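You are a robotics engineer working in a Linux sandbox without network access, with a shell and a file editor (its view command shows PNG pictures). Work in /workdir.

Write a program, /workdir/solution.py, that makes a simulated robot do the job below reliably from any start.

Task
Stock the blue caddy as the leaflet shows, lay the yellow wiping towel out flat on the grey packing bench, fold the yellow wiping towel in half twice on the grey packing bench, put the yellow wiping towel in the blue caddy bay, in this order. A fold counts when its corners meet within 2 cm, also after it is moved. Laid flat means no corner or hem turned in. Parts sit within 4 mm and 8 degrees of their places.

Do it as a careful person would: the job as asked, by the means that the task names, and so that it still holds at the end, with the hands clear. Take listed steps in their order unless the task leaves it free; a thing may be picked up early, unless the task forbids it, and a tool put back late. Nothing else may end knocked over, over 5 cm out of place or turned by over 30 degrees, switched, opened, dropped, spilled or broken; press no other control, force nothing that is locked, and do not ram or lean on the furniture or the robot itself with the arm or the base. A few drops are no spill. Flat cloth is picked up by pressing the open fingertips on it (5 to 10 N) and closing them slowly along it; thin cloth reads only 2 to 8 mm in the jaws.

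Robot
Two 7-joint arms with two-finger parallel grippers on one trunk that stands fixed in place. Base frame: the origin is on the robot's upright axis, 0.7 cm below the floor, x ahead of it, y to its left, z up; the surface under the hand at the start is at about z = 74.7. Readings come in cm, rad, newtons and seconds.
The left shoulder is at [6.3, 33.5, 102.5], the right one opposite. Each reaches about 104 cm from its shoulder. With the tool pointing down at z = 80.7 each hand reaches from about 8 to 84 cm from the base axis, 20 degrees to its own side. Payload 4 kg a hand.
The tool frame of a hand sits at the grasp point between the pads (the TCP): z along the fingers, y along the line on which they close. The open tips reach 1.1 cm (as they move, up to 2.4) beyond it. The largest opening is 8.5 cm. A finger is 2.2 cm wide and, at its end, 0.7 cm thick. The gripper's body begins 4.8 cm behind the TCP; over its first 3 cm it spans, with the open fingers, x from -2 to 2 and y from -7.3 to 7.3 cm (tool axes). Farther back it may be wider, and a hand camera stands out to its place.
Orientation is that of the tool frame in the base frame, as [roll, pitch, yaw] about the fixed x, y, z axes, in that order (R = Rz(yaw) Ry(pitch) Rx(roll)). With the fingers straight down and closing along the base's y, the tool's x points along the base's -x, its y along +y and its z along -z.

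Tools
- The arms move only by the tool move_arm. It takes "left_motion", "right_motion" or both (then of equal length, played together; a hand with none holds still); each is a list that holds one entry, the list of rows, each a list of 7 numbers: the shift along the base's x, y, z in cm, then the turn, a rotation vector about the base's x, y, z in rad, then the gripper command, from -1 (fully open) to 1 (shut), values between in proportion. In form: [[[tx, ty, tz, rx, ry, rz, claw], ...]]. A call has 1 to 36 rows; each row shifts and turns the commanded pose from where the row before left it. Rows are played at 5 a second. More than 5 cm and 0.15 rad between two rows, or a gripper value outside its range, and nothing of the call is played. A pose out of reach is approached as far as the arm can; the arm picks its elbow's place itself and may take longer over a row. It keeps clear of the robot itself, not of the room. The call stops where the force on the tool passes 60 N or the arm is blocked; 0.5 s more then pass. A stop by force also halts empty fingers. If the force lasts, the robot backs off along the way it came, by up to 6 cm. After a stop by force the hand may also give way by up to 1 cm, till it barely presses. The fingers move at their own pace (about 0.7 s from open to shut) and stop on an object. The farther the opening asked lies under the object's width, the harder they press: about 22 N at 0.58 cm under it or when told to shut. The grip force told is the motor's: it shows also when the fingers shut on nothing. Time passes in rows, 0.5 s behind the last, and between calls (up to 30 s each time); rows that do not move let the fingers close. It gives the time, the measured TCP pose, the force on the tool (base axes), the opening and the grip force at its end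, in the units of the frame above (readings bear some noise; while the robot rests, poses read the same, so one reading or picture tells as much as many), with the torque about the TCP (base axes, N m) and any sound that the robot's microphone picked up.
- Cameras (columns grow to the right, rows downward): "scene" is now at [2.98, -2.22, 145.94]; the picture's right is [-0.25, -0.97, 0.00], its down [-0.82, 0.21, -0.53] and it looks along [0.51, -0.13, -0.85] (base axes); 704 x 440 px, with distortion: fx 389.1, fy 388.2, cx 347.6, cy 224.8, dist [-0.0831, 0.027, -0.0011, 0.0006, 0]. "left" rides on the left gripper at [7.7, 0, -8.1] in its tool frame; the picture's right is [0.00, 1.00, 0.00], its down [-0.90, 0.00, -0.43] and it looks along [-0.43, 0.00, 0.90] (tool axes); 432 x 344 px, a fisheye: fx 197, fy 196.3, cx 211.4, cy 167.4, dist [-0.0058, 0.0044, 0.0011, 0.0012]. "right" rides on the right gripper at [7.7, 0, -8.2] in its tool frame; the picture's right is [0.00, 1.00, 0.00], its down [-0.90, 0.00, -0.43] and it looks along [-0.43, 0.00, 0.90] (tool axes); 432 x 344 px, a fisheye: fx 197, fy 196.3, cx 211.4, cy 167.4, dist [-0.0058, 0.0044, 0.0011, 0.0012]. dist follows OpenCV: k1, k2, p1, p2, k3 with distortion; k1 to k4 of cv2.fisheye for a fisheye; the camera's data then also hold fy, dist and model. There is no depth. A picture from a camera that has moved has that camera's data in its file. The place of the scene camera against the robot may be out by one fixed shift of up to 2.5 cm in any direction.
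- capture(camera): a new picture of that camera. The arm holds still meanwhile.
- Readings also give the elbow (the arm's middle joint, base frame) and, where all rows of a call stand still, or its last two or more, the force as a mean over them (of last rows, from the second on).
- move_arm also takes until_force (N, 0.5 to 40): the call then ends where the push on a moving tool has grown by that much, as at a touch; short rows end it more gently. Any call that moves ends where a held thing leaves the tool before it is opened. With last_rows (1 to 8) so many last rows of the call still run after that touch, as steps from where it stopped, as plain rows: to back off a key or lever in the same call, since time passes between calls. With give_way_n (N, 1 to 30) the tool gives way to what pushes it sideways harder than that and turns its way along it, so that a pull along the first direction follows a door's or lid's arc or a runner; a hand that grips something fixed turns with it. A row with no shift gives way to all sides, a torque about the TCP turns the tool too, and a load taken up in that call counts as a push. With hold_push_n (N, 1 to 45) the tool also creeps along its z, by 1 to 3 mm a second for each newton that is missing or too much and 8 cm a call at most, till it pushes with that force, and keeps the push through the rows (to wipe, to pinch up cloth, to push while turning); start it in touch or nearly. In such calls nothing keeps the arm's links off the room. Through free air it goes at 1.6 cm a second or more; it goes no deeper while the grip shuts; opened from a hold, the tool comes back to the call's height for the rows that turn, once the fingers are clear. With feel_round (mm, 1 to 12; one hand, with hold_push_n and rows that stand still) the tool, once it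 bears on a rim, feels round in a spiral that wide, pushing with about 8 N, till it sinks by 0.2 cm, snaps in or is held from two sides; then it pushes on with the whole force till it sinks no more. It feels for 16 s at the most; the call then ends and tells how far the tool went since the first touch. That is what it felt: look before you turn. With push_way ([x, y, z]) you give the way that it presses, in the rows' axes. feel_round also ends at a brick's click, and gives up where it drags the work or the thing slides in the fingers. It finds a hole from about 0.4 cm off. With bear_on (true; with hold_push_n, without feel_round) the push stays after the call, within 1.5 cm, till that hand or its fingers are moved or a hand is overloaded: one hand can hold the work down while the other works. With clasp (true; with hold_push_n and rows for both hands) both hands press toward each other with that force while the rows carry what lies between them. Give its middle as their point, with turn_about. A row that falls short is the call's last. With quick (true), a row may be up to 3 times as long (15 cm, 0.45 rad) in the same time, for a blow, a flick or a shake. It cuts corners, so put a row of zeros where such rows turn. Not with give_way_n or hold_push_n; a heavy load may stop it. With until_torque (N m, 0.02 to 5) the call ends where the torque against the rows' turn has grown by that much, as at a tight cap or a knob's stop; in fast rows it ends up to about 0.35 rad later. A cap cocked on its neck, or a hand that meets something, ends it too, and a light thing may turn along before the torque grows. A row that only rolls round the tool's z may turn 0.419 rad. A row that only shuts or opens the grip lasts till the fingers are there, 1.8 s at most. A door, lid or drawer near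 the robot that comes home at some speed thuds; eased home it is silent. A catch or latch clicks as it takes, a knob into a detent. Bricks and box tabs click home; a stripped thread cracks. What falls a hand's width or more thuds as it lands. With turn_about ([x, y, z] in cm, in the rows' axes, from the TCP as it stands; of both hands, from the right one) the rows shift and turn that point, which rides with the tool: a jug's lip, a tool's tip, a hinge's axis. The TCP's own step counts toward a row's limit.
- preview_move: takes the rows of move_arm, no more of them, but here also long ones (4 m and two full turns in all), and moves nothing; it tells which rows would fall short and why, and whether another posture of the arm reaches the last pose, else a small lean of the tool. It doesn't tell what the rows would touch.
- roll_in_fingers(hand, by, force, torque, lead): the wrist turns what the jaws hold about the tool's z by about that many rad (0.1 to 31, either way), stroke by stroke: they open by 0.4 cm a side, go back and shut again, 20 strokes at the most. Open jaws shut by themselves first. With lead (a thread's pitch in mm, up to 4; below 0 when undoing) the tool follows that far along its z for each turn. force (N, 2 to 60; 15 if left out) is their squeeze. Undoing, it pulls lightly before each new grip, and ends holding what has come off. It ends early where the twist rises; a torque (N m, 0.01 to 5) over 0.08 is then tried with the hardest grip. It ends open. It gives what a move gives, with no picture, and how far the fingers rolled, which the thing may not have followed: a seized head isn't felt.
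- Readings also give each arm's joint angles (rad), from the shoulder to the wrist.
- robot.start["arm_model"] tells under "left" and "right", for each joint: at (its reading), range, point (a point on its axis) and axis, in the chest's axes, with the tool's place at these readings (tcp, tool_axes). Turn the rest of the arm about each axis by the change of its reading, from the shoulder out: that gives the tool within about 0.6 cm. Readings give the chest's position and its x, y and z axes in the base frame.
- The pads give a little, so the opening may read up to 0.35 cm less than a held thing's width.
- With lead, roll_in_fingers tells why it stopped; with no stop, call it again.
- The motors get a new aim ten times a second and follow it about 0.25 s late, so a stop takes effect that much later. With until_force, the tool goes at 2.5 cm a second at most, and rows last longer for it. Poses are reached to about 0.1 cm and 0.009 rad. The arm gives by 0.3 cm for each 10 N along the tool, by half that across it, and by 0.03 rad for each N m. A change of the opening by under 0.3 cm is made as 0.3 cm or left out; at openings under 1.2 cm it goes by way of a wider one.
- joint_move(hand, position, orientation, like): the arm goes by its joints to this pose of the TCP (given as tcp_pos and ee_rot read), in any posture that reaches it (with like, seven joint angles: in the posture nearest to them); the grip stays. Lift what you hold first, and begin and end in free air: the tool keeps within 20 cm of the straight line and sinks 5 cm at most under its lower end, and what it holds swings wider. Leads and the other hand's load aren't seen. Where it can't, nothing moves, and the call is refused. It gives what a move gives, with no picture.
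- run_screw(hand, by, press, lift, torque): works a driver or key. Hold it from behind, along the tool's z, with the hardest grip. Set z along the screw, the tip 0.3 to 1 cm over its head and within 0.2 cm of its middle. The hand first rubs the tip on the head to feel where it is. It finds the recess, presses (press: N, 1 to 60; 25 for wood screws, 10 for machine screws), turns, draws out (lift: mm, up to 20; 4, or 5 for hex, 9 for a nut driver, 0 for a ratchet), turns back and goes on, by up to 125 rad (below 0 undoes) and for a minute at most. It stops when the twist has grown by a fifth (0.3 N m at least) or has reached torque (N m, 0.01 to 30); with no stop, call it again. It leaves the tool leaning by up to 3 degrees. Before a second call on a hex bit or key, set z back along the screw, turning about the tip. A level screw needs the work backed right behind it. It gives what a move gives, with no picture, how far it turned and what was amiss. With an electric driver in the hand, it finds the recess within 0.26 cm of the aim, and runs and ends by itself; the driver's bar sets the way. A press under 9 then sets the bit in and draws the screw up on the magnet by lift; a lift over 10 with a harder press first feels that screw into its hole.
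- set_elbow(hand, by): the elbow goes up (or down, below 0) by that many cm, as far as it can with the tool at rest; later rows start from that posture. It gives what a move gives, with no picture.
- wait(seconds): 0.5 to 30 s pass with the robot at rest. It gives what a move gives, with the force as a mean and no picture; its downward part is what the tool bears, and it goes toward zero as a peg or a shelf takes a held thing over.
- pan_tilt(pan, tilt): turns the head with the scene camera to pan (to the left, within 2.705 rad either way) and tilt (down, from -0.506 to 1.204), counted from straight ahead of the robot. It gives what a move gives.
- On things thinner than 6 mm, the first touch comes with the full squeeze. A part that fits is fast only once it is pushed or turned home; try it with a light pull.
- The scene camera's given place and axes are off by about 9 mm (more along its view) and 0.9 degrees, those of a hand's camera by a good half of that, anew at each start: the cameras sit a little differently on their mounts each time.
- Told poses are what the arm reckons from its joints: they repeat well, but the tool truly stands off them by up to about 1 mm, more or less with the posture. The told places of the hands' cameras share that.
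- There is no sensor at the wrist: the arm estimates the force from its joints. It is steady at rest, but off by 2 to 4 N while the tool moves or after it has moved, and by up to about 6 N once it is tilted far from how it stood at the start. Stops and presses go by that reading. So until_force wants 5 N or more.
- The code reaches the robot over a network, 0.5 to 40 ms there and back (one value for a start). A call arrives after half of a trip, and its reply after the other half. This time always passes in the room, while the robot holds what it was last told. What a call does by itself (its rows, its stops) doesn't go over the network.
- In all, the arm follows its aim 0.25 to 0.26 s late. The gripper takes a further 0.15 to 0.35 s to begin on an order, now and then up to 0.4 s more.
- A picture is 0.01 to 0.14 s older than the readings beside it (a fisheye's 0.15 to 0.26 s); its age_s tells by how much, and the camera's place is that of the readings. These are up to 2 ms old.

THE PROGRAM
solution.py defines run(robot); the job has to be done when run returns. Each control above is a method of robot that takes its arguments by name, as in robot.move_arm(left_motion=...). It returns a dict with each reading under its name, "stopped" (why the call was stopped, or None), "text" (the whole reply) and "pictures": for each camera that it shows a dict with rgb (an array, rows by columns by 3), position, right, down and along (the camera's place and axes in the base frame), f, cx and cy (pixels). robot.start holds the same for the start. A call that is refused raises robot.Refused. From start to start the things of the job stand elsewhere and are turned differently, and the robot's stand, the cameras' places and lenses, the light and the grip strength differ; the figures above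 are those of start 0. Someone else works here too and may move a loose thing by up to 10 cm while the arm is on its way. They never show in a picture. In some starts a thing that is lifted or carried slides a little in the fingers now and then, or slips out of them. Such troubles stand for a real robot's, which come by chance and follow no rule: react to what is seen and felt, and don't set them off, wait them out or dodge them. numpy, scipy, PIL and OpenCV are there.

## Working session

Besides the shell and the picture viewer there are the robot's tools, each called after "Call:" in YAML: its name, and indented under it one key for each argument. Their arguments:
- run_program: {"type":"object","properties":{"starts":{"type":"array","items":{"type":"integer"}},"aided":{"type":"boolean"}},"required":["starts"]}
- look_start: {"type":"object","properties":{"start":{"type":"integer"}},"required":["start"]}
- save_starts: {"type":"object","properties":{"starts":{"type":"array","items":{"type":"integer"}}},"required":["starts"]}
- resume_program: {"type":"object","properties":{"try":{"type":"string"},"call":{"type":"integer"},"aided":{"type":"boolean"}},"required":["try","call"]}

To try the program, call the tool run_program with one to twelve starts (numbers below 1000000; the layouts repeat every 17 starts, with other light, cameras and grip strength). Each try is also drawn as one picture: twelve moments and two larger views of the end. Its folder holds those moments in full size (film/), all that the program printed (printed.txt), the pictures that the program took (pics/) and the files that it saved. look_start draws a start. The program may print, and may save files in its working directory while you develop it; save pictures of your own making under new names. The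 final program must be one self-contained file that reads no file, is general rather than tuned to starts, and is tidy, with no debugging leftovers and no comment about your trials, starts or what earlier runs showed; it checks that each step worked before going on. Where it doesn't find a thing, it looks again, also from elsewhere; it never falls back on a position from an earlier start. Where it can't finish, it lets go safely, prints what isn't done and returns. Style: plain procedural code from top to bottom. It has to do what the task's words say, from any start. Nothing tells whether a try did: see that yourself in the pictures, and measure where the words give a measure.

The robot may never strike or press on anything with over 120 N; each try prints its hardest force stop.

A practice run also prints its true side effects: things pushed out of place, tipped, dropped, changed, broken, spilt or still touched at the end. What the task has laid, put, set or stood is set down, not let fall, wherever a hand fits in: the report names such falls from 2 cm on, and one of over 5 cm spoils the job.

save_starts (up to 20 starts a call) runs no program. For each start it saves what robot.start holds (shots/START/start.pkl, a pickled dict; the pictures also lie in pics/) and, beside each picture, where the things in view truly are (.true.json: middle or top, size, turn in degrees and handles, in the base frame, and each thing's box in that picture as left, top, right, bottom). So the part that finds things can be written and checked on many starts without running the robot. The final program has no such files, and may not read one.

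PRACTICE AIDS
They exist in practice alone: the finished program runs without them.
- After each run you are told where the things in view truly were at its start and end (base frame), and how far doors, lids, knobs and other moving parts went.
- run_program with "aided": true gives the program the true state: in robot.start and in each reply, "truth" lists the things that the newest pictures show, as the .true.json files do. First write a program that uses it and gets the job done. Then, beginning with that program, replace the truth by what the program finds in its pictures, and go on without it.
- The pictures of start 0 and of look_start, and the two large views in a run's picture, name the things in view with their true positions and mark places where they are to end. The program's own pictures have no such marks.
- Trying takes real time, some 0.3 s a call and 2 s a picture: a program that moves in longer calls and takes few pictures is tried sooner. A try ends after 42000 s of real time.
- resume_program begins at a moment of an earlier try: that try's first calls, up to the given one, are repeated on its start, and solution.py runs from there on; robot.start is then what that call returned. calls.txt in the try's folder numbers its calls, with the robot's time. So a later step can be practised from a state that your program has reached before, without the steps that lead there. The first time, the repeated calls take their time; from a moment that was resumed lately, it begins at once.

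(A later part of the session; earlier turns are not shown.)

```bash
cd /workdir && cat src/p7_towel.py src/p8_fold.py
```

```text
# --------------------------------------------------------- seeing the towel

TOWEL, CELL = 33.6, 0.2


def flat_way(degrees):
    return yawed(np.radians(degrees))[:, 0]


def outlines(views, colour, height=0.3):
    """Outlines (anticlockwise, points CELL apart, largest first) of what has a colour in every view that sees it."""
    corner = vec(S["front"] - 10, -85, height)
    ground = corner + grid(np.arange(0, 80, CELL), np.arange(0, 110, CELL), [0])[:, :, 0]
    agreed, seen_at_all = np.ones(ground.shape[:2], np.float32), False
    for view in views:
        pixels = project(view, ground.astype(np.float32))
        seen = in_sight(view, pixels)
        agreed = np.where(seen, np.minimum(agreed, sample(colour_map(view, colour), pixels)), agreed)
        seen_at_all = seen_at_all | seen
    mask = (cv2.GaussianBlur(agreed * seen_at_all, (0, 0), 0.8) > 0.5).astype(np.uint8)
    found = []
    for contour in sorted(cv2.findContours(mask, cv2.RETR_EXTERNAL, cv2.CHAIN_APPROX_NONE)[0], key=cv2.contourArea):
        if cv2.contourArea(contour) * CELL ** 2 > 60:
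            cells = cv2.approxPolyDP(contour, 0.7, True)[:, 0, ::-1]
            points = corner + CELL * np.c_[cells, np.zeros(len(cells))][[*range(len(cells)), 0]]
            along = np.r_[0, np.cumsum(length(np.diff(points, axis=0)))]
            found.insert(0, np.transpose([np.interp(np.arange(0, along[-1], CELL), along, c) for c in points.T]))
    return found


def area(outline):
    return cv2.contourArea(outline[:, :2].astype(np.float32))


def corner_angles(outline, span):
    """At each point of an outline, the inner angle in degrees between the points span before and after."""
    ahead, behind = (np.roll(outline, -k * round(span / CELL), 0) - outline for k in (1, -1))
    return np.degrees(heading(behind.T) - heading(ahead.T)) % 360


def corners_of(outline):
    """The outline's tips as (how unlike a flat corner, place, way inward), the best first."""
    angles = np.array([corner_angles(outline, span) for span in (1.4, 2.6, 4.0)])
    mean, reach = angles.mean(0), round(3 / CELL)
    tips = (mean < 140) & (mean <= np.min([np.roll(mean, k) for k in range(-reach, reach + 1)], 0))
    inward = unit(unit(np.roll(outline, reach, 0) - outline) + unit(np.roll(outline, -reach, 0) - outline))
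    unlike = np.abs(angles - [[100], [95], [93]]).mean(0)
    return sorted([(unlike[k], outline[k] * [1, 1, 0], inward[k]) for k in np.flatnonzero(tips)], key=lambda c: c[0])


def four_corners(outline):
    """The corners (anticlockwise) of a roughly oblong outline, from the run of its sides near each."""
    box = np.c_[cv2.boxPoints(cv2.minAreaRect(outline[:, :2].astype(np.float32))), np.zeros(4)]
    corners = []
    for k, corner in enumerate(box):
        axes = unit([box[(k + 1) % 4] - corner, box[k - 1] - corner])
        local, lines = (outline - corner) @ axes.T, []
        for along, off in (local.T, local.T[::-1]):
            near = (along > off + 1.5) & (along < 10) & (off < 4)
            lines.append(np.polyfit(along[near], off[near], 1) if near.sum() > 15 else (0, 0))
        corners.append(corner + np.linalg.solve([[-lines[0][0], 1], [1, -lines[1][0]]], np.array(lines)[:, 1]) @ axes)
    return np.array(corners)


def views_of(middle):
    """Pictures of a place on the bench, by the left hand from above and by the head."""
    views = tour([(middle[0] - 5, middle[1] + 5, 22, 135, -15)])
    park("left")
    return views + [look("scene")]


def see_towel(middle=None, height=0.3):
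    """The towel's outline."""
    middle = S["site"] if middle is None else middle
    for offset in ((0, 0, 0), (0, 18, 0), (15, 0, 0)):
        found = outlines(views_of(middle + offset), "towel", height)
        if found:
            S["towel"] = found[0]
            return found[0]
    raise Trouble("the towel is not to be seen")


def choose_site():
    """Find room for the open towel on the bench, right of the caddy and clear of other laundry."""
    views = views_of(vec(0, -30, 0))
    refit_caddy(views)
    caddy = on_caddy(grid(np.linspace(-1, 1, 12) * CADDY_HALF[0], [-CADDY_HALF[1]], [0]).reshape(-1, 3))
    heaps = [heap for heap in outlines(views, "blue") if heap[:, 1].mean() < caddy[:, 1].min()]
    circles = [cv2.minEnclosingCircle(heap[:, :2].astype(np.float32)) for heap in heaps]
    S["heaps"] = [(vec(*middle, 0), radius - 1.5) for middle, radius in circles]
    others, options = np.vstack(heaps + [np.zeros((0, 3))]), []
    for x in S["front"] + TOWEL / 2 + np.arange(2.5, 12):
        left = caddy[np.abs(caddy[:, 0] - x) < TOWEL / 2 + 2, 1].min()
        right = others[np.abs(others[:, 0] - x) < TOWEL / 2, 1].max(initial=left - TOWEL - 6)
        options.append((min(left - right, TOWEL + 1) - 0.1 * x, x, min((left + right) / 2, left - TOWEL / 2 - 1.5)))
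    S["site"] = vec(*max(options)[1:], 0)


# ------------------------------------------------------- handling the towel
# A track is a list of (point, axes) for a pinched place of the towel; the jaws
# close along the first of the axes.  A kind of pinch is the opening that it
# begins with, whether one finger stays put, and what the jaws must read then.

WRIST_LENGTH, WRIST_REACH = 31.0, 71.0
AT_CORNER = 4.4, True, (0.1, 0.95)
ONE_LAYER = 5.0, False, (0.1, 0.95)
TWO_LAYERS = 7.4, False, (0.66, 1.9)
AT_CREASE = 6.0, True, (0.3, 2.5)


def facing(degrees):
    return yawed(np.radians(degrees))


def tip_pose(hand, point, R):
    """The tool pose with the shut fingertips' lowest edge at a point, tipped toward the shoulder if it is too far."""
    for angle in np.arange(0, 1.5, 0.04):
        tilted = turn(unit(np.cross(UP, shoulder(hand) - point)) * angle) @ R
        p = point - tip_reach(0.0) * tilted[:, 2] + PAD * abs(tilted[2, 0]) * UP
        if length(p - WRIST_LENGTH * tilted[:, 2] - shoulder(hand)) < WRIST_REACH:
            break
    return p, tilted


def track_poses(hand, grip, track):
    """Tool poses along a track; grip is the tool's orientation in the track's axes."""
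    return [tip_pose(hand, point, axes @ grip) for point, axes in track]


def approach(track, kind):
    """A track, preceded by the way down of the open hand."""
    (point, axes), (width, one_sided, _) = track[0], kind
    return [(point - one_sided * width / 2 * axes[:, 0] + height * UP, axes) for height in (14, 0)] + track


def follow(hand, track, kind, grip):
    """Where the arm is at each step if the hand pinches with a grip and follows a track; None if it cannot."""
    poses = track_poses(hand, grip, approach(track, kind))
    lifted = [(p + 1.2 * UP, R) for p, R in poses]
    if abs(poses[1][1][2, 1]) > 0.03 or min(hand_room(lifted[:2], kind[0]), hand_room(lifted[2:], 2.5)) < 0.6:
        return None
    q, ease = best_posture(hand, poses)
    if ease < 0.5:
        return None
    balls = []
    for p, R in poses:
        solved = solve_arm(hand, q, p, R)
        q = q if solved is None else solved
        balls.append(arm_balls(hand, q))
    return balls


def plan_pinch(tracks, kind):
    """Grips with which the hands can follow tracks without meeting each other, or None."""
    options, found = itertools.product((0, 12, -12, 25, -25), range(-48, 49, 8), (90, 270)), []
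    for skew, lean, flip in sorted(options, key=lambda option: 2 * abs(option[0]) + abs(option[1])):
        for hand, track in tracks.items():
            grip = tool_down(skew + flip, lean)
            balls = follow(hand, track, kind, grip)
            if balls is None:
                continue
            if len(tracks) == 1 and ball_room(balls[:3], other_arm(hand)) > 1:
                return {hand: grip}
            for other, other_grip, other_balls in found:
                if other != hand and ball_room(balls, other_balls) > 1.5:
                    return {hand: grip, other: other_grip}
            found.append((hand, grip, balls))
    return None


def sweep(hands, push, width, one_sided):
    """Bear on the cloth with the fingertips and go slowly to an opening, in stages that renew the push."""
    for hand in hands:
        shift_hand(hand, -UP * pose(hand)[0][2], step=0.25, until_force=6)
    first, places = S["jaws"][hand], {hand: pose(hand)[0] for hand in hands}
    stages = np.linspace(first, width, int(abs(width - first) / 1.9) + 2)
    for before, after in zip(stages, stages[1:]):
        paths, widths = {}, [before] * 3 + list(np.linspace(before, after, 5))
        for hand in hands:
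            p, R = pose(hand)
            start, way = vec(*places[hand][:2], p[2]), one_sided * R @ S["pinched"][hand][0]
            paths[hand] = [(start + (first - was) / 2 * way, R, to) for was, to in zip(widths, widths[1:] + [after])]
        with contextlib.suppress(Slip):
            glide(paths, rest=1, hold_push_n=push, push_way=[0, 0, -1])
    command("move_arm", **{hand + "_motion": [[[0] * 6 + [1 - 2 * width / WIDEST]] * 2] for hand in hands})


def check_unmoved(hand, point):
    """Make sure, with a hand's camera, that the towel's edge near a point is still where it was last seen."""
    view, outline = look(hand), S["towel"]
    inward = np.cross(UP, unit(np.roll(outline, -4, 0) - np.roll(outline, 4, 0)))
    (inside, seen), (outside, seen_too) = (colour_at([view], outline + k * inward, "towel") for k in (1.0, -1.5))
    near = (length(outline - point) < 9) & (seen * seen_too > 0)
    if near.sum() > 15 and np.mean((inside - outside)[near] > 0.4) < 0.5:
        raise Trouble("the towel is no longer where it was")


def pinch(options, kind):
    """Pinch up the towel at the beginning of the first set of tracks that the hands can follow; returns that set."""
    for tracks in options:
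        grips = plan_pinch(tracks, kind)
        if grips:
            break
    else:
        raise Trouble("the towel cannot be reached there")
    width, one_sided, (thinnest, thickest) = kind
    poses = {hand: track_poses(hand, grips[hand], approach(tracks[hand], kind)) for hand in tracks}
    set_jaws(tracks, width)
    for hand in tracks:
        travel(hand, poses[hand])
    for hand in tracks:
        check_unmoved(hand, tracks[hand][0][0])
    S["pinched"].update(grips)
    glide({hand: [(poses[hand][1][0] + 3.0 * UP, poses[hand][1][1])] for hand in tracks}, step=3.0, rest=1)
    sweep(tracks, 8, 0.0, one_sided)
    for hand in tracks:
        if not thinnest < opening(hand) < thickest:
            raise Trouble(f"the {hand} hand pinched {opening(hand):.2f} cm of towel")
    return tracks


def carry(tracks, first=0, last=None, step=2.0, rest=0):
    """Move the pinched places of the towel along a part of their tracks."""
    glide({hand: track_poses(hand, S["pinched"][hand], tracks[hand][first:last]) for hand in tracks}, step, rest)
    if any(opening(hand) < 0.08 for hand in tracks):
        raise Trouble("the towel slipped out of the fingers")


def release(hands, width=5.0, smooth=False):
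    """Let go of the towel; to smooth the pinched ridges out, the fingers bear on it while they open."""
    if smooth:
        sweep(hands, 4, width, True)
    paths = {}
    for hand in hands:
        p, R = pose(hand)
        raised = p + UP * abs(R[2, 1]) * (width - opening(hand)) / 2
        paths[hand] = [(p, R, width / 2), ((p + raised) / 2, R, width), (raised, R), (raised, R), (raised, R),
                       (raised - 5 * R[:, 2], R)]
        del S["pinched"][hand]
    glide(paths, step=1.0)
    glide({hand: [tip_pose(hand, np.maximum(pose(hand)[0], [-999, -999, 17]), pose(hand)[1])] for hand in hands})


def laying(end, axes, degrees, drop, drag, end_height=0.9):
    """A track that lays down cloth which hangs by drop, and drags it, so that it stretches from end toward degrees."""
    way = drop + drag
    return [(end + distance * flat_way(degrees) + max(height, end_height) * UP, axes) for distance, height in
            ((way + 1.5, drop + 3), (way, drop), (0.5 * way, 0.5 * drop), (0.17 * way, 0.12 * drop), (0, 0))]


def by_corner(place, inward, hem):
    """Where to pinch by a corner, sweeping along its hem to the left (1) or right (-1) of the way inward."""
    axes = yawed(heading(inward) + hem * np.pi / 4)
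    return place + axes @ vec(AT_CORNER[0] + 1.2, -1.3 * hem, 0), axes
```

```bash
cd /workdir && cat src/p8_fold2.py src/p9_run.py; cat dev/p8_old.py | head -150
```

```text
# -------------------------------------------------------- folding the towel

def crease_tracks(ends, inset, end, end_yaw, side, drop, tips):
    """Tracks that lift the towel by the left and right end of a crease and lay it down doubled.

    It then trails along (side 1) or against (side -1) end_yaw.  The hands tip over
    on the way down, from the first to the second of tips, so that the layers stay even.
    """
    start, yaw = np.mean(ends, 0), np.degrees(heading(ends[0] - ends[1])) - 90
    yaw = end_yaw + (yaw - end_yaw + 180) % 360 - 180
    tracks = {}
    for hand, sign in zip(HANDS, (1, -1)):
        offset = vec(0, sign * (length(ends[0] - ends[1]) / 2 - inset), 0)
        lay = laying(end + facing(end_yaw) @ offset, facing(end_yaw), end_yaw + 90 - 90 * side, drop, 5, 1.4)
        lay = [(p, axes @ turn([0, -side * tip, 0])) for (p, axes), tip in zip(lay, np.interp(range(5), (1, 3), tips))]
        tracks[hand] = [(start + facing(turned) @ offset + height * UP, facing(turned))
                        for turned, height in ((yaw, 0), (yaw, drop + 5), ((yaw + end_yaw) / 2, drop + 6))]
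        tracks[hand] += [(lay[0][0] + 2 * UP, lay[0][1])] + lay
    return tracks


def middle_lines(corners):
    """The ways to halve an oblong: (left end, right end) of each crease, in both orders."""
    middles = (corners + np.roll(corners, 1, 0)) / 2
    return [np.array([middles[k], middles[k - 2]]) for k in range(4)]


def fold(options, kind):
    tracks = pinch(options, kind)
    carry(tracks, 1, 5, step=1.6, rest=5)
    carry(tracks, 5, step=1.3)
    release(HANDS, kind[0])
    park("right")


def fold_first(outline):
    """Fold the flat towel so that it lies lengthwise before the robot, open to the left."""
    options, slant = [], S["slant"]
    for ends in middle_lines(four_corners(outline)):
        for side in (1, -1):
            ahead = np.cross(unit(ends[0] - ends[1]), UP)
            end_yaw, end = slant + 90 * side, S["site"] - 7 * flat_way(slant + 90)
            twist = abs(wrapped(np.radians(end_yaw) - heading(ahead)))
            if twist < 2.4 and ahead[0] > -0.7:
                options.append((abs(heading(ahead) + 0.2) - 0.1 * side,
                                crease_tracks(ends + S["b1"] * side * ahead, 1.6, end, end_yaw, side, 14.0, (0, 0))))
    fold([tracks for _, tracks in sorted(options, key=lambda option: option[0])], ONE_LAYER)


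def tipping_place():
    """The nearest place on the bench at which both hands have room to tip toward the robot."""
    for x, y in itertools.product(range(-2, 18), (0, 5, -5)):
        place = S["site"] + vec(x, y, 0)
        wrists = place + vec(-27, 10.5, 22), place + vec(-27, -10.5, 22)
        if all(length(wrist - shoulder(hand)) > 29 and to_base(wrist)[0] > 20 for hand, wrist in zip(HANDS, wrists)):
            break
    return place


def fold_second(outline):
    """Fold the doubled towel across, so that the new crease lies toward the robot."""
    ends = min(middle_lines(four_corners(outline)), key=lambda e: length(e[0] - e[1]) - unit(e[0] - e[1]) @ [1, 2, 0])
    ahead = np.cross(unit(ends[0] - ends[1]), UP)
    fold([crease_tracks(ends + S["b2"] * ahead, S["inset"], tipping_place(), 0, 1, S["drop"], S["tips"])], TWO_LAYERS)


def stow(outline):
    """Draw the folded towel by its last crease over the caddy's rim; hung up, its layers would shift.

    It follows the hand like a trailer, turning about a place near its other end.
    """
    corners = four_corners(outline)
    k = np.argmin((corners + np.roll(corners, 1, 0))[:, 0])
    axes, trailer = yawed(heading(corners[k] - corners[k - 1]) + np.pi / 2), 12.0
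    point = (corners[k] + corners[k - 1]) / 2 + S["deep"] * axes[:, 0]
    pivot, lined_up = point + trailer * axes[:, 0], on_caddy([BAY_MIDDLE, -CADDY_HALF[1] - 21, 0])
    first, last = heading(axes[:, 0]), S["caddy"][2] - np.pi / 2
    towing = heading(pivot - lined_up + 3 * axes[:, 0])
    track = [(point, axes)]
    for about, yaws in ((pivot, (first, towing)), (lined_up, np.linspace(towing, last, 5))):
        track += [(about - trailer * yawed(yaw)[:, 0] + 2.2 * UP, yawed(yaw)) for yaw in yaws]
    track += [(on_caddy([BAY_MIDDLE, y, z]), yawed(last))
              for y, z in ((-16, 6.5), (-11, 7), (-5, 6.5), (1, 4.5), (6.3, 2.6))]
    carry(pinch([{"left": track}], AT_CREASE), 1, step=1.4)
    release(["left"], 3.4)


# ------------------------------------------------------------------ the job

def begin(robot):
    S.clear()
    S.update(robot=robot, reading=robot.start, origin=vec(0, 0, NOMINAL_BENCH_HEIGHT), axes=np.eye(3),
             mount={camera: np.zeros(6) for camera in HANDS + ("scene",)}, jaws={hand: WIDEST for hand in HANDS},
             caddy=np.zeros(3), stand=None, parts={}, stocked=[], hold=None, clouds={},
             wall=999.0, front=-999.0, back=999.0, heaps=[], pinched={},
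             arms={hand: {key: np.array(value, float) for key, value in robot.start["arm_model"][hand].items()}
                   for hand in HANDS})


# ------------------------------------------------------- handling the towel
# A track is a list of (point, axes) for a pinched place of the towel.  The
# first of the axes is the way in which the cloth was swept into the jaws.

PINCH_WIDTH, WRIST_LENGTH, WRIST_REACH = 4.4, 31.0, 68.5
ALONG_HEM, FROM_HEM = PINCH_WIDTH + 1.2, 1.3


def facing(degrees):
    return yawed(np.radians(degrees))


def tip_pose(hand, point, R):
    """The tool pose with the shut fingertips' lowest edge at a point, tipped toward the shoulder if it is too far."""
    shoulder = arm_frames(hand, joint_angles(hand))[2][1]
    for angle in np.arange(0, 1.3, 0.04):
        tilted = turn(unit(np.cross(UP, shoulder - point)) * angle) @ R
        p = point - tip_reach(0.0) * tilted[:, 2] + PAD * abs(tilted[2, 0]) * UP
        if length(p - WRIST_LENGTH * tilted[:, 2] - shoulder) < WRIST_REACH:
            break
    return p, tilted


def track_poses(hand, grip, track):
    """Tool poses along a track; grip is the tool's orientation in the track's axes."""
    return [tip_pose(hand, point, axes @ grip) for point, axes in track]


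def approach(track):
    """A track, preceded by the way down of the open hand."""
    point, axes = track[0]
    return [(point - PINCH_WIDTH / 2 * axes[:, 0] + height * UP, axes) for height in (14, 0)] + track


def follow(hand, track, grip):
    """Where the arm is at each step if the hand pinches with a grip and follows a track; None if it cannot."""
    poses = track_poses(hand, grip, approach(track))
    lifted = [(p + 1.2 * UP, R) for p, R in poses]
    if abs(poses[1][1][2, 1]) > 0.03 or min(hand_room(lifted[:2], PINCH_WIDTH), hand_room(lifted[2:], 2.5)) < 0.6:
        return None
    q, ease = best_posture(hand, poses)
    if ease < 0.5:
        return None
    balls = []
    for p, R in poses:
        solved = solve_arm(hand, q, p, R)
        q = q if solved is None else solved
        balls.append(arm_balls(hand, q))
    return balls


def plan_pinch(tracks):
    """Grips with which the hands can follow tracks without meeting each other, or None."""
    options, found = itertools.product((0, 12, -12, 25, -25), range(-48, 49, 8), (90, 270)), []
    for skew, lean, flip in sorted(options, key=lambda option: 2 * abs(option[0]) + abs(option[1])):
        for hand, track in tracks.items():
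            grip = tool_down(skew + flip, lean)
            balls = follow(hand, track, grip)
            if balls is None:
                continue
            if len(tracks) == 1 and ball_room(balls[:3], other_arm(hand)) > 1:
                return {hand: grip}
            for other, other_grip, other_balls in found:
                if other != hand and ball_room(balls, other_balls) > 1.5:
                    return {hand: grip, other: other_grip}
            found.append((hand, grip, balls))
    return None


def sweep(hand, push, width):
    """Bear on the cloth and go to an opening, with the inner finger staying where it is."""
    shift_hand(hand, -UP * pose(hand)[0][2], step=0.25, until_force=6)
    (p, R), now = pose(hand), S["jaws"][hand]
    way = R @ S["pinched"][hand][0]
    widths = [now] * 3 + list(np.linspace(now, width, 9))
    glide({hand: [(p + (now - was) / 2 * way, R, to) for was, to in zip(widths, widths[1:] + [width])]},
          rest=3, hold_push_n=push, push_way=[0, 0, -1])


def pinch(tracks, thickest=1.0):
    """Pinch up the towel at the first point of each hand's track."""
    grips = plan_pinch(tracks)
    if grips is None:
        raise Trouble("the towel cannot be reached there")
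    for hand, track in tracks.items():
        set_jaws([hand], PINCH_WIDTH)
        travel(hand, track_poses(hand, grips[hand], approach(track)))
    for hand, track in tracks.items():
        S["pinched"][hand] = grips[hand]
        p, R = track_poses(hand, grips[hand], approach(track))[1]
        for push in (7, 10):
            glide({hand: [(p + 3.0 * UP, R, PINCH_WIDTH)]}, step=3.0, rest=1)
            sweep(hand, push, 0.0)
            if opening(hand) > 0.1:
                break
        if not 0.1 < opening(hand) < thickest:
            raise Trouble(f"the {hand} hand pinched {opening(hand):.2f} cm of towel")


def carry(tracks, step=2.0, rest=0):
    """Move the pinched places of the towel along tracks."""
    glide({hand: track_poses(hand, S["pinched"][hand], track) for hand, track in tracks.items()}, step, rest)
    if any(opening(hand) < 0.08 for hand in tracks):
        raise Trouble("the towel slipped out of the fingers")


def release(hands, smooth=True):
    """Let go of the towel; to smooth the pinched ridges out, the fingers bear on it while they open."""
    for hand in hands if smooth else ():
        sweep(hand, 4, PINCH_WIDTH + 0.6)
    if not smooth:
        set_jaws(hands, PINCH_WIDTH / 2, PINCH_WIDTH)
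    glide({hand: [(pose(hand)[0] + 3 * UP, pose(hand)[1])] for hand in hands}, step=1.0)
    glide({hand: [tip_pose(hand, pose(hand)[0] * [1, 1, 0] + 17 * UP, pose(hand)[1])] for hand in hands})
    for hand in hands:
        del S["pinched"][hand]


def laying(end, axes, degrees, drop, drag, end_height=0.9):
    """A track that lays down cloth which hangs by drop, and drags it, so that it stretches from end toward degrees."""
    return [(end + share * (drop + drag) * flat_way(degrees) + max(height * drop, end_height) * UP, axes)
            for share, height in ((1.05, 1.1), (1.0, 0.95), (0.65, 0.5), (0.3, 0.17), (0.0, 0.0))]


def by_corner(place, inward, hem):
    """Where to pinch by a corner, sweeping along its hem to the left (1) or right (-1) of the way inward."""
    axes = yawed(heading(inward) + hem * np.pi / 4)
    return place + axes @ vec(ALONG_HEM, -hem * FROM_HEM, 0), axes


# ------------------------------------------------------ laying the towel out

def square_tracks(side, drag):
    """Tracks on which the hands lay the towel out by two corners, which end near (side -1) or far (side 1)."""
    tracks = {}
    for hand, across in zip(HANDS, (1, -1)):
        corner = TOWEL / 2 * vec(side, across, 0)
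        tracks[hand] = laying(*by_corner(S["site"] + corner, -corner, side * across), 90 + 90 * side, TOWEL - 1, drag)
    return tracks


def spread(corners, side, drag):
    """Lift the towel by two neighbouring corners and lay it out."""
    tracks, across = square_tracks(side, drag), unit(corners[0][1] - corners[1][1])
    twist = wrapped(np.pi / 2 - heading(across))
    for hand, corner, sign in zip(HANDS, corners, (1, -1)):
        point, axes = by_corner(*corner[1:], side * sign)
        offset = sign * (TOWEL / 2 - ALONG_HEM - 0.3) * across
        turning = [(S["site"] + yawed(share * twist) @ offset + height * TOWEL * UP, yawed(share * twist) @ axes)
                   for share, height in ((0.1, 0.9), (0.55, 1.05))]
```

```bash
cd /workdir && sed -n 150,175p dev/p8_old.py; grep -n "def " dev/p7_old.py; sed -n '/^def unfurl/,$p' dev/p7_old.py
```

```text
                   for share, height in ((0.1, 0.9), (0.55, 1.05))]
        tracks[hand] = [(point, axes), (point + 14 * UP, axes)] + turning + tracks[hand]
    pinch(tracks)
    carry({hand: tracks[hand][1:5] for hand in HANDS}, rest=4)
    carry({hand: tracks[hand][5:] for hand in HANDS})
    release(HANDS)


# -------------------------------------------------------- folding the towel

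def crease_tracks(start, yaw, end, end_yaw, side, half, tip, drag=5.0):
    """Tracks that lift the towel by both ends of a crease and lay it down doubled, trailing to a side."""
    tracks, trail = {}, end_yaw + 90 - 90 * side
    for hand, offset in zip(HANDS, (vec(0, half, 0), vec(0, -half, 0))):
        point = start + facing(yaw) @ offset
        lay = laying(end + facing(end_yaw) @ offset, facing(end_yaw), trail, TOWEL / 2 - 2.5, drag, 1.7)
        lay = [(p, turn(share * tip * flat_way(trail - 90)) @ axes)
               for (p, axes), share in zip(lay, (0, 0.1, 0.6, 1, 1))]
        midway = facing((yaw + end_yaw) / 2)
        tracks[hand] = [(point + PINCH_WIDTH / 2 * flat_way(yaw), facing(yaw)), (point + 18 * UP, facing(yaw)),
                        (start + midway @ offset + 20 * UP, midway), (lay[0][0] + 3 * UP, lay[0][1])] + lay
    return tracks


6:def flat_way(degrees):
10:def outlines(views, colour, height=0.3):
31:def area(outline):
35:def corner_angles(outline, span):
41:def corners_of(outline):
51:def views_of(middle):
58:def see_towel(middle=None):
68:def choose_site():
89:def tip_pose(hand, point, R):
100:def track_poses(hand, grip, track):
105:def plan_pinch(hand, track, ridge=0.0):
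122:def bear_down(hand, push, widths):
129:def pinch(tracks, ridge=0.0, width=PINCH_WIDTH, thickest=1.0):
150:def carry(tracks, step=2.0, rest=0):
157:def release(hands, width=PINCH_WIDTH):
167:def laying(end, degrees, drop, drag, cloth_heading, end_height=0.7):
178:def square_tracks(side, drag):
187:def corner_start(corner, height):
193:def unfurl(corner):
230:def spread(corners, side, drag):
def unfurl(corner):
    """From one corner of a heap, get two neighbouring corners into the hands and lay the towel out.

    Hung from a corner, the towel shows the opposite one.  Held by the first corner
    and a point beside the opposite one, it lies in two unequal halves, and a
    neighbour of the first corner sticks out alone.
    """
    site, square = S["site"], square_tracks(-1, 5)
    anchor = site + vec(-12, -14, 0)
    trail = corner_start(corner, 12) + [(site + vec(8, 0, 30), 70), (site + vec(14, 4, 44), 30),
                                        (site + vec(12, 3, 38), 30), (site + vec(-14, -10, 8), 30)]
    halves = {"right": [(anchor + vec(0, 8, 22), 20)] + laying(anchor, 100, 22, 1, 12, 2.0),
              "left": laying(anchor + 32.5 * flat_way(10), 100, 22, 1, 10, 2.0)}
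    pinch({"right": trail + halves["right"] + square["right"]})
    carry({"right": trail[1:4]}, step=3.0, rest=3)
    carry({"right": trail[4:]})

    outline = see_towel(site + vec(10, 8, 0))
    tail = np.argmax((outline - anchor) @ flat_way(30))
    before, hem, after = (outline[(tail - round(k / CELL)) % len(outline)] * [1, 1, 0] for k in (10, 8, 6))
    point = hem + 1.2 * np.cross(UP, unit(after - before))
    start = [(point, 30), (halves["right"][0][0] + 29 * flat_way(15), 20)]
    pinch({"left": start + halves["left"]}, np.degrees(heading(after - before)) + 60)
    carry({"left": start[1:] + halves["left"][:1], "right": halves["right"][:2]}, rest=3)
    carry({"left": halves["left"][1:], "right": halves["right"][2:]})
    release(["left"])

    tips = [tip for tip in corners_of(see_towel(site + vec(4, 6, 0))) if abs(length(tip[1] - anchor) - TOWEL + 2) < 4]
    if not tips:
        raise Trouble("no second corner shows")
    start = corner_start(max(tips, key=lambda tip: heading(tip[1] - anchor)), 20)
    pinch({"left": start + square["left"]})
    carry({"left": start[1:] + square["left"][:1], "right": [(anchor + 20 * UP, 30)] + square["right"][:1]}, rest=4)
    carry({hand: square[hand][1:] for hand in HANDS})
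    release(HANDS)


def spread(corners, side, drag):
    """Lift the towel by two neighbouring corners and lay it out."""
    square = square_tracks(side, drag)
    tracks = {hand: corner_start(corner, 14) for hand, corner in zip(HANDS, corners)}
    across = corners[0][1] - corners[1][1]
    twist = wrapped(np.pi / 2 - heading(across))
    for hand, sign in zip(HANDS, (1, -1)):
        for share, height in ((0.1, 0.9), (0.55, 1.05)):
            offset = sign * (TOWEL / 2 - INSET) * yawed(share * twist) @ unit(across)
            tracks[hand].append((S["site"] + offset + height * TOWEL * UP, tracks[hand][0][1] + np.degrees(share * twist)))
        tracks[hand] += square[hand]
    pinch(tracks)
    carry({hand: tracks[hand][1:5] for hand in HANDS}, rest=4)
    carry({hand: tracks[hand][5:] for hand in HANDS})
    release(HANDS)
```

```bash
cd /workdir && cat dev/harness.py dev/traces.py dev/off.py dev/d2.py dev/d3.py dev/d4.py dev/d5.py dev/show.sh dev/pv.py dev/tt.py
```

```text
# ===== development harness (not part of the final program) =====
import pickle as _pk, time as _time, os as _os, copy as _copy, traceback as _tb, builtins as _bi, json as _json
np.set_printoptions(precision=2,suppress=True,linewidth=200)
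_D={'n':0,'pic':0,'truth':{}}
_NAMES={'hydrometer':'bulb hydrometer','water bottle':'top-up water bottle','grease tub':'terminal grease tub','soda bottle':'soda wash bottle','minus adapter':'minus post adapter','plus adapter':'plus post adapter','fuse tube':'spare fuse tube','brush':'terminal brush'}
def _fmt(a):
    if isinstance(a,(float,np.floating)): return f'{a:.2f}'
    if isinstance(a,(tuple,list)): return '('+' '.join(_fmt(b) for b in a)+')'
    if isinstance(a,dict): return 'view%s'%a.get('n') if 'rgb' in a else '{'+' '.join(f'{k}:{_fmt(v)}' for k,v in a.items())+'}'
    if isinstance(a,np.ndarray) and a.shape==(3,3): return 'R(%.0f,%.0f,%.0f)'%(np.degrees(heading(a[:,1]))-90,np.degrees(np.arctan2(a[2,0]*-1,-a[2,2])),np.degrees(np.arcsin(a[2,1].clip(-1,1))))
    if isinstance(a,np.ndarray) and a.size>16: return 'arr%s'%(a.shape,)
    if callable(a): return a.__name__
    return ' '.join(str(a).split())
def log(*a):
    if 'f' not in _D: _D['f']=open('log.txt','w')
    _bi.print(*[_fmt(x) for x in a],file=_D['f'],flush=True)
def print(*a): log('PRINT',*a); _bi.print(*a)
def _state(): return _copy.deepcopy({k:v for k,v in S.items() if k not in('robot','clouds')})
def true_part(name):
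    t=_D['truth'].get(_NAMES[name])
    return None if t is None else (to_bench(t['centre']),t['tilt'],t['yaw'])
class _Robot:
    def __init__(s,r): s.r=r; s.start=r.start; s.Refused=r.Refused
    def __getattr__(s,name):
        def f(**k):
            _D['n']+=1
            if _D['n']>_D.get('limit',700) or _time.time()-_D.setdefault('t0',_time.time())>2400: raise RuntimeError('dev limit')
            try: r=getattr(s.r,name)(**k)
            except s.Refused as e: log('!! REFUSED',_D['n'],name,str(e)); raise
            if name=='capture':
                _D['truth'].update({t['name']:t for t in r.get('truth') or []}); _D['last_truth']=r.get('truth'); return r
            hands=[h for h in HANDS if h+'_motion' in k or k.get('hand')==h]
            old=S['reading']; S['reading']=r
            log('   #%d'%_D['n'],name[:5],'t%.0f'%r['time_s'],*[x for h in hands for x in (h[0],*pose(h),'F',np.round(r[h+'_wrist_force']).astype(int),'w',opening(h),'q3',joint_angles(h)[2],'ey',to_bench(r[h+'_elbow'])[1])],{a:b for a,b in k.items() if a.startswith(('until','hold','feel','give'))} or '')
            S['reading']=old
            x=[l for l in r['text'].split('\n') if not l.startswith(('time_s','left_','right_','chest','head pan','taken','left joints allow','right joints allow','stops so far')) and 'as was asked' not in l]
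            if x: log('!! NOTE',_D['n'],' | '.join(x))
            return r
        return f
_make_view=make_view
def make_view(camera,picture):
    _D['pic']+=1; v=_make_view(camera,picture); v['n']=_D['pic']
    p=dict(picture); p['rgb']=cv2.imencode('.png',p['rgb'])[1]
    _pk.dump((camera,p,_state(),_D.get('last_truth')),open('v%03d.pkl'%_D['pic'],'wb')); log('   #%d pic'%_D['n'],_D['pic'],camera)
    return v
def _trace(name,args=9,mark=False):
    if name not in globals(): return
    g=globals()[name]
    def f(*a,**k):
        t=_time.process_time()
        if mark:
            log('>>',name,*a[:args],'at call',_D['n']); _pk.dump(_state(),open('ck%d.pkl'%_D['n'],'wb'))
        try: r=g(*a,**k)
        except Trouble as e: log('!! TROUBLE in',name,str(e)); raise
        log(' =',name,*a[:args],'->',r,'[%.1fs]'%(_time.process_time()-t)); return r
    f.__name__=name; globals()[name]=f
exec(open('/workdir/dev/traces.py').read())
_run=globals().get('dev_run') or run
def run(robot):
    try: _run(_Robot(robot))
    except Exception as e: log('!! CRASH',_tb.format_exc()[-900:]); _bi.print('CRASH',repr(e)[:100])
def resume(robot,folder,call):
    S.clear(); S.update(_pk.load(open(f'/workdir/runs/{folder}/ck{call}.pkl','rb')),robot=robot,clouds={}); _D['n']=call
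    if 'left_tcp_pos' in robot.start: S['reading']=robot.start
for _n,_a in (('search_part',1),('measure_frame',0),('aim_head',0),('pick_up',1),('insert',1),('is_seated',1),('transfer',1)): _trace(_n,_a)
for _n in ('stock_part','survey'): _trace(_n,1,True)
_rc=refit_caddy
def refit_caddy(v):
    r=_rc(v); log(' = caddy',r,S['caddy']); return r
_mb=measure_bench
def measure_bench(v): _mb(v); log('BENCH',S['wall'],S['front'],S['back'],S['stand'])
_fp=fit_part
def fit_part(*a,**k): _D['fit']=r=_fp(*a,**k); return r
_ch=check_hold
def check_hold(name):
    hold=S['hold']; r=_ch(name); p,R=pose('left'); t=true_part(name); f=_D['fit']
    log('HOLD',name[:5],r,'dfoot',f[0]-p-R@hold[0],'dax',(f[1]-R@hold[1])[:2],'s',f[2],*(['T',t[0]-p-R@(hold[0]+hold[1]*part_height(name)/2),t[1]] if t else []),'w',opening('left'),'pic',_D['pic']-1); return r
_is=is_seated
def is_seated(name):
    _D['fit']=None; r=_is(name); t=true_part(name); f=_D['fit']
    if f: log('SEAT',name[:5],r,f[0]-seat(name),f[1][:2],f[2],*(['T',t[0]-seat(name)-UP*part_height(name)/2,t[1]] if t else []))
    return r
def mark(): pass
def tw(tag=''):
    t={t['name']:t for t in _D.get('last_truth') or []}.get('yellow wiping towel')
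    if t:
        c=to_bench(t['own_corners']); d=length((c[:,None]-c)[...,:2]); g=d.max() if d.max()<20 else min(max(d[0,1],d[2,3]),max(d[0,3],d[1,2]))
        log('TW',tag,_D['pic'],' '.join('(%.1f %.1f %.1f)'%tuple(q) for q in c),'open',t['lies_open'],'top %.1f'%(t['top_z']-S['origin'][2]),'GAP %.1f'%g if g<8 and tag=='see' else '')
_carry=carry
def carry(*a,**k):
    _carry(*a,**k)
    if _D.get('film',True): look('scene'); tw('carry')
_st=see_towel
def see_towel(*a,**k): r=_st(*a,**k); tw('see'); log('QUAD',area(r),' '.join('(%.1f %.1f)'%tuple(q[:2]) for q in four_corners(r))); return r
for _n in ('mark','unfurl','spread','toss','fold_first','fold_second','stow'): _trace(_n,0,True)
_trace('plan_pinch',0)
_pinch=pinch
def pinch(*a,**k):
    try: return _pinch(*a,**k)
    finally:
        if _D.get('film',True):
            for h in S['pinched']: look(h)
            tw('pinch')
def tc():
    look('scene'); tw('tc'); return np.array([to_bench(q)*[1,1,0] for q in _D['truth']['yellow wiping towel']['own_corners']])
# offline helpers: load the solution's parts and old exploration pictures
import sys,glob,pickle,os,time,json
sys.path[:0]=['/workdir','/workdir/dev']
exec(compile(''.join(open(f).read() for f in sorted(glob.glob('/workdir/src/p*.py'))),'/workdir/build.py','exec'))
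open('/workdir/build.py','w').write(''.join(open(f).read() for f in sorted(glob.glob('/workdir/src/p*.py'))))
from mont import mont
from tab import truth as start_truth
np.set_printoptions(precision=2,suppress=True,linewidth=170)
def true_frame(st):
    c=start_truth(st)['blue call-out caddy']
    S.update(origin=vec(*c['centre'][:2],c['foot_top_z'][0]),axes=yawed(np.radians(c['yaw']+90)),mount={k:np.zeros(6) for k in ('left','right','scene')})
def old_view(f):
    p=pickle.load(open(f,'rb')); r={}
    for h in HANDS:
        r[h+'_tcp_pos']=p['tool'][h][0]; r[h+'_ee_rot']=Rotation.from_matrix(p['tool'][h][1]).as_euler('xyz'); r[h+'_grip_width']=p['width'][h]
    S['reading']=r
    return make_view(p['cam'],p)
def bgr(view,k=1,mask=True):
    im=np.clip(view['rgb'][:,:,::-1]*150,0,255).astype('u1')
    im=cv2.resize(im,None,fx=k,fy=k,interpolation=cv2.INTER_CUBIC)
    if mask: cv2.drawContours(im,cv2.findContours(cv2.resize(view['clear'].astype('u1'),None,fx=k,fy=k,interpolation=0),cv2.RETR_LIST,2)[0],-1,(0,160,0),1)
    return im
def dots(im,px,k=1,c=(255,0,255),r=0):
    for u in np.reshape(px,(-1,2)):
        if np.abs(u).max()<5000: cv2.circle(im,tuple(np.round((u+.5)*k-.5).astype(int).tolist()),r,c,-1)
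NAMES={'hydrometer':'bulb hydrometer','water bottle':'top-up water bottle','grease tub':'terminal grease tub','soda bottle':'soda wash bottle','minus adapter':'minus post adapter','plus adapter':'plus post adapter','fuse tube':'spare fuse tube','brush':'terminal brush'}
def cal_frame(st):
    true_frame(st); y=pickle.load(open('/workdir/dev/cal.pkl','rb'))[st]
    S['origin']=S['origin']+S['axes']@y[:3]; S['axes']=S['axes']@yawed(y[3]); S['mount']['left']=y[4:]
def true_feet(st):
    T=start_truth(st); return {n:to_bench([*T[m]['centre'][:2],T[m]['foot_top_z'][0]]) for n,m in NAMES.items()}
class Fake:
    def __init__(s,st): s.start=pickle.load(open(f'/workdir/shots/{st}/start.pkl','rb'))
    def capture(s,camera): return s.start
def rundir(r): return glob.glob('/workdir/runs/'+r+'*')[0] if not os.path.isdir('/workdir/runs/'+r) else '/workdir/runs/'+r
def load(r,n,state=True):
    cam,p,st,tr=pickle.load(open(rundir(r)+'/v%03d.pkl'%n,'rb')); p['rgb']=cv2.imdecode(p['rgb'],1)
    keep=dict(S); S.update(st); S.setdefault('clouds',{}); v=make_view(cam,p); v['n']=n; v['truth']={t['name']:t for t in tr or []}; v['raw']=p['rgb']
    if not state: S.update(keep)
    return v
def staged(st):
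    "state of a start with the caddy stocked and both hands parked"
    begin(Fake(st)); true_frame(st); S['reading']=dict(S['reading'])
    S.update(wall=32.6,front=-20.4,back=39.2,stand=vec(-.5,21.2,0),stocked=list(HOLES),site=vec(-1.6,-29.3,0),heaps=[(vec(4,-60.8,0),13.3)])
    S['parts']={n:(seat(n),UP) for n in HOLES}
    for h,p in (('left',(vec(-6,10,30),tool_down(150))),('right',(to_bench([48,-42,S['origin'][2]+34]),S['axes'].T@tool_down(170)))):
        S['reading'][h+'_joint angles']=best_posture(h,[p])[0]
def RR(a): return '(%.0f,%.0f)'%((np.degrees(heading(a[:,1]))-90)%360,np.degrees(np.arctan2(-a[2,0],-a[2,2])))
def dev_run(robot):
    begin(robot); find_caddy(); park("right"); measure_frame(); park("left"); aim_head(); survey()
    for name in HOLES: stock_part(name)
    park("left"); look("scene")
def prep(robot):
    begin(robot); find_caddy(); park("right"); measure_frame(); park("left"); aim_head()
    S.update(wall=32.6,front=-20.4,back=39.2,stand=vec(-.5,21.2,0),stocked=list(HOLES),parts={n:(seat(n),UP) for n in HOLES})
    choose_site(); log('SITE',S['site'],S['heaps'])
def dev_run(robot):
    prep(robot); c=corners_of(see_towel()); log(c[:4]); unfurl(c[0]); park('right'); o=see_towel(); log(area(o),corners_of(o)); mark()
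def dev_run(robot):
    resume(robot,'036_start16',209); S.update(b2=.5,inset=2.6,drop=13,tips=(.7,.9),deep=3.2)
    fold_second(S['towel']); stow(see_towel(tipping_place()+vec(5,0,0),height=1.4)); see_towel(vec(-5,0,0),1.9)
def slide_track(p,yaw):
    tr=[(p,facing(yaw)),(p+vec(-1,0,2.2),facing(yaw))]
    for x,y,z,a in ((-5,-30,2.2,-15),(-9,-28,2.2,-50),(-9,-23,3,-85),(-7,-17,6.5,-100),(-5.5,-11,7,-95),(-5.5,-5,6.5,-90),(-5.5,1,4.5,-90),(-5.5,6.3,2.6,-90)): tr.append((vec(x,y,z),facing(a)))
    return {'left':tr}
def dev_run(robot):
    resume(robot,'030_start16',236); see_towel(height=1.4)
    tr=pinch([slide_track(vec(2.6,-28,0),0)],(6.0,True,(.2,3)))
    for a,b in ((1,5),(5,7),(7,8),(8,9),(9,10)): carry(tr,a,b,step=1.2)
    release(['left'],3.4); see_towel(vec(-5,0,0),1.9)
#!/bin/bash
# dev/show.sh RUN : condensed towel log
for d in runs/$1*; do echo "== $d"; grep -v " pic [0-9]* [lrs][eic]\|CRASH\|plan_pinch.*\[0\|-> None" $d/log.txt | sed -n "/${2:->>}/,\$p" | awk '/^ *#/{ last=$0; next} /^TW (carry|pinch)|^!!/{if(last)print last; last=""} {print}' | sed 's/ q3 [-0-9.]* ey [-0-9.]*//g; s/ {hold_push_n:.}//; s/ F \[[-0-9 ]*\]//g; s/move_ //' | cut -c1-${3:-170}; done
# python3 dev/pv.py RUN [first [last]] : all pictures of a towel run: scene crops, pinch close-ups, rectified top views
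exec(open('/workdir/dev/off.py').read())
r=sys.argv[1]; ims=[]; W=int(os.environ.get('W',240)); top=False
ns=[int(x) for x in sys.argv[2].split(',')] if ',' in ''.join(sys.argv[2:3]) else range(int(sys.argv[2]) if sys.argv[2:] else 1,int(sys.argv[3])+1 if sys.argv[3:] else 999)
for n in ns:
    if not os.path.exists(rundir(r)+'/v%03d.pkl'%n): break
    v=load(r,n); cam=v['camera']; was=top; top=cam!='scene' and cam not in S.get('pinched',{}) and pose(cam)[0][2]>12
    if top and pose(cam)[0][2]<19 and isinstance(ns,range): top=False; continue
    if cam=='scene' and was and isinstance(ns,range): continue
    raw=np.clip(v['rgb'][:,:,::-1]*160,0,255).astype('u1'); t=v['truth'].get('yellow wiping towel')
    if top:
        c=to_bench(t['centre']) if t else vec(0,-29,0); h=22 if not t or t['lies_open']>.36 else 15; k=W/2/h
        g=grid(c[0]+h-np.arange(W)/k,c[1]+h-np.arange(W)/k,[.6])[:,:,0]; im=np.ascontiguousarray(sample(raw,project(v,g)))
        for q in t['own_corners'] if t else []:
            q=to_bench(q); cv2.circle(im,(int((c[1]+h-q[1])*k),int((c[0]+h-q[0])*k)),1,(255,0,255),-1)
    else:
        if cam=='scene': u,w=project(v,vec(-2,-24,5)); k=W/240*389/v['f']
        else: p,R=pose(cam); u,w=project(v,p+2*R[:,2]); k=W/150
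        im=cv2.warpAffine(raw,np.array([[k,0,W/2-k*u],[0,k,W/2-k*w]]),(W,W),flags=cv2.INTER_CUBIC)
    cv2.putText(im,str(n),(3,14),0,.45,(0,0,255),1); ims.append(im)
mont(ims,min(len(ims),int(os.environ.get('C',5))))
# python3 dev/tt.py RUN first last : true corners and fingertips at each picture
exec(open('/workdir/dev/off.py').read())
for n in range(int(sys.argv[2]),int(sys.argv[3])+1):
    v=load(sys.argv[1],n); t=v['truth'].get('yellow wiping towel')
    if t: print(n,v['camera'][0],' '.join('(%.1f %.1f %.1f)'%tuple(to_bench(q)) for q in t['own_corners']),*['| %.1f %.1f %.1f w%.2f'%(*(pose(h)[0]+2.38*pose(h)[1][:,2]),opening(h)) for h in HANDS if h in S['pinched']])
```

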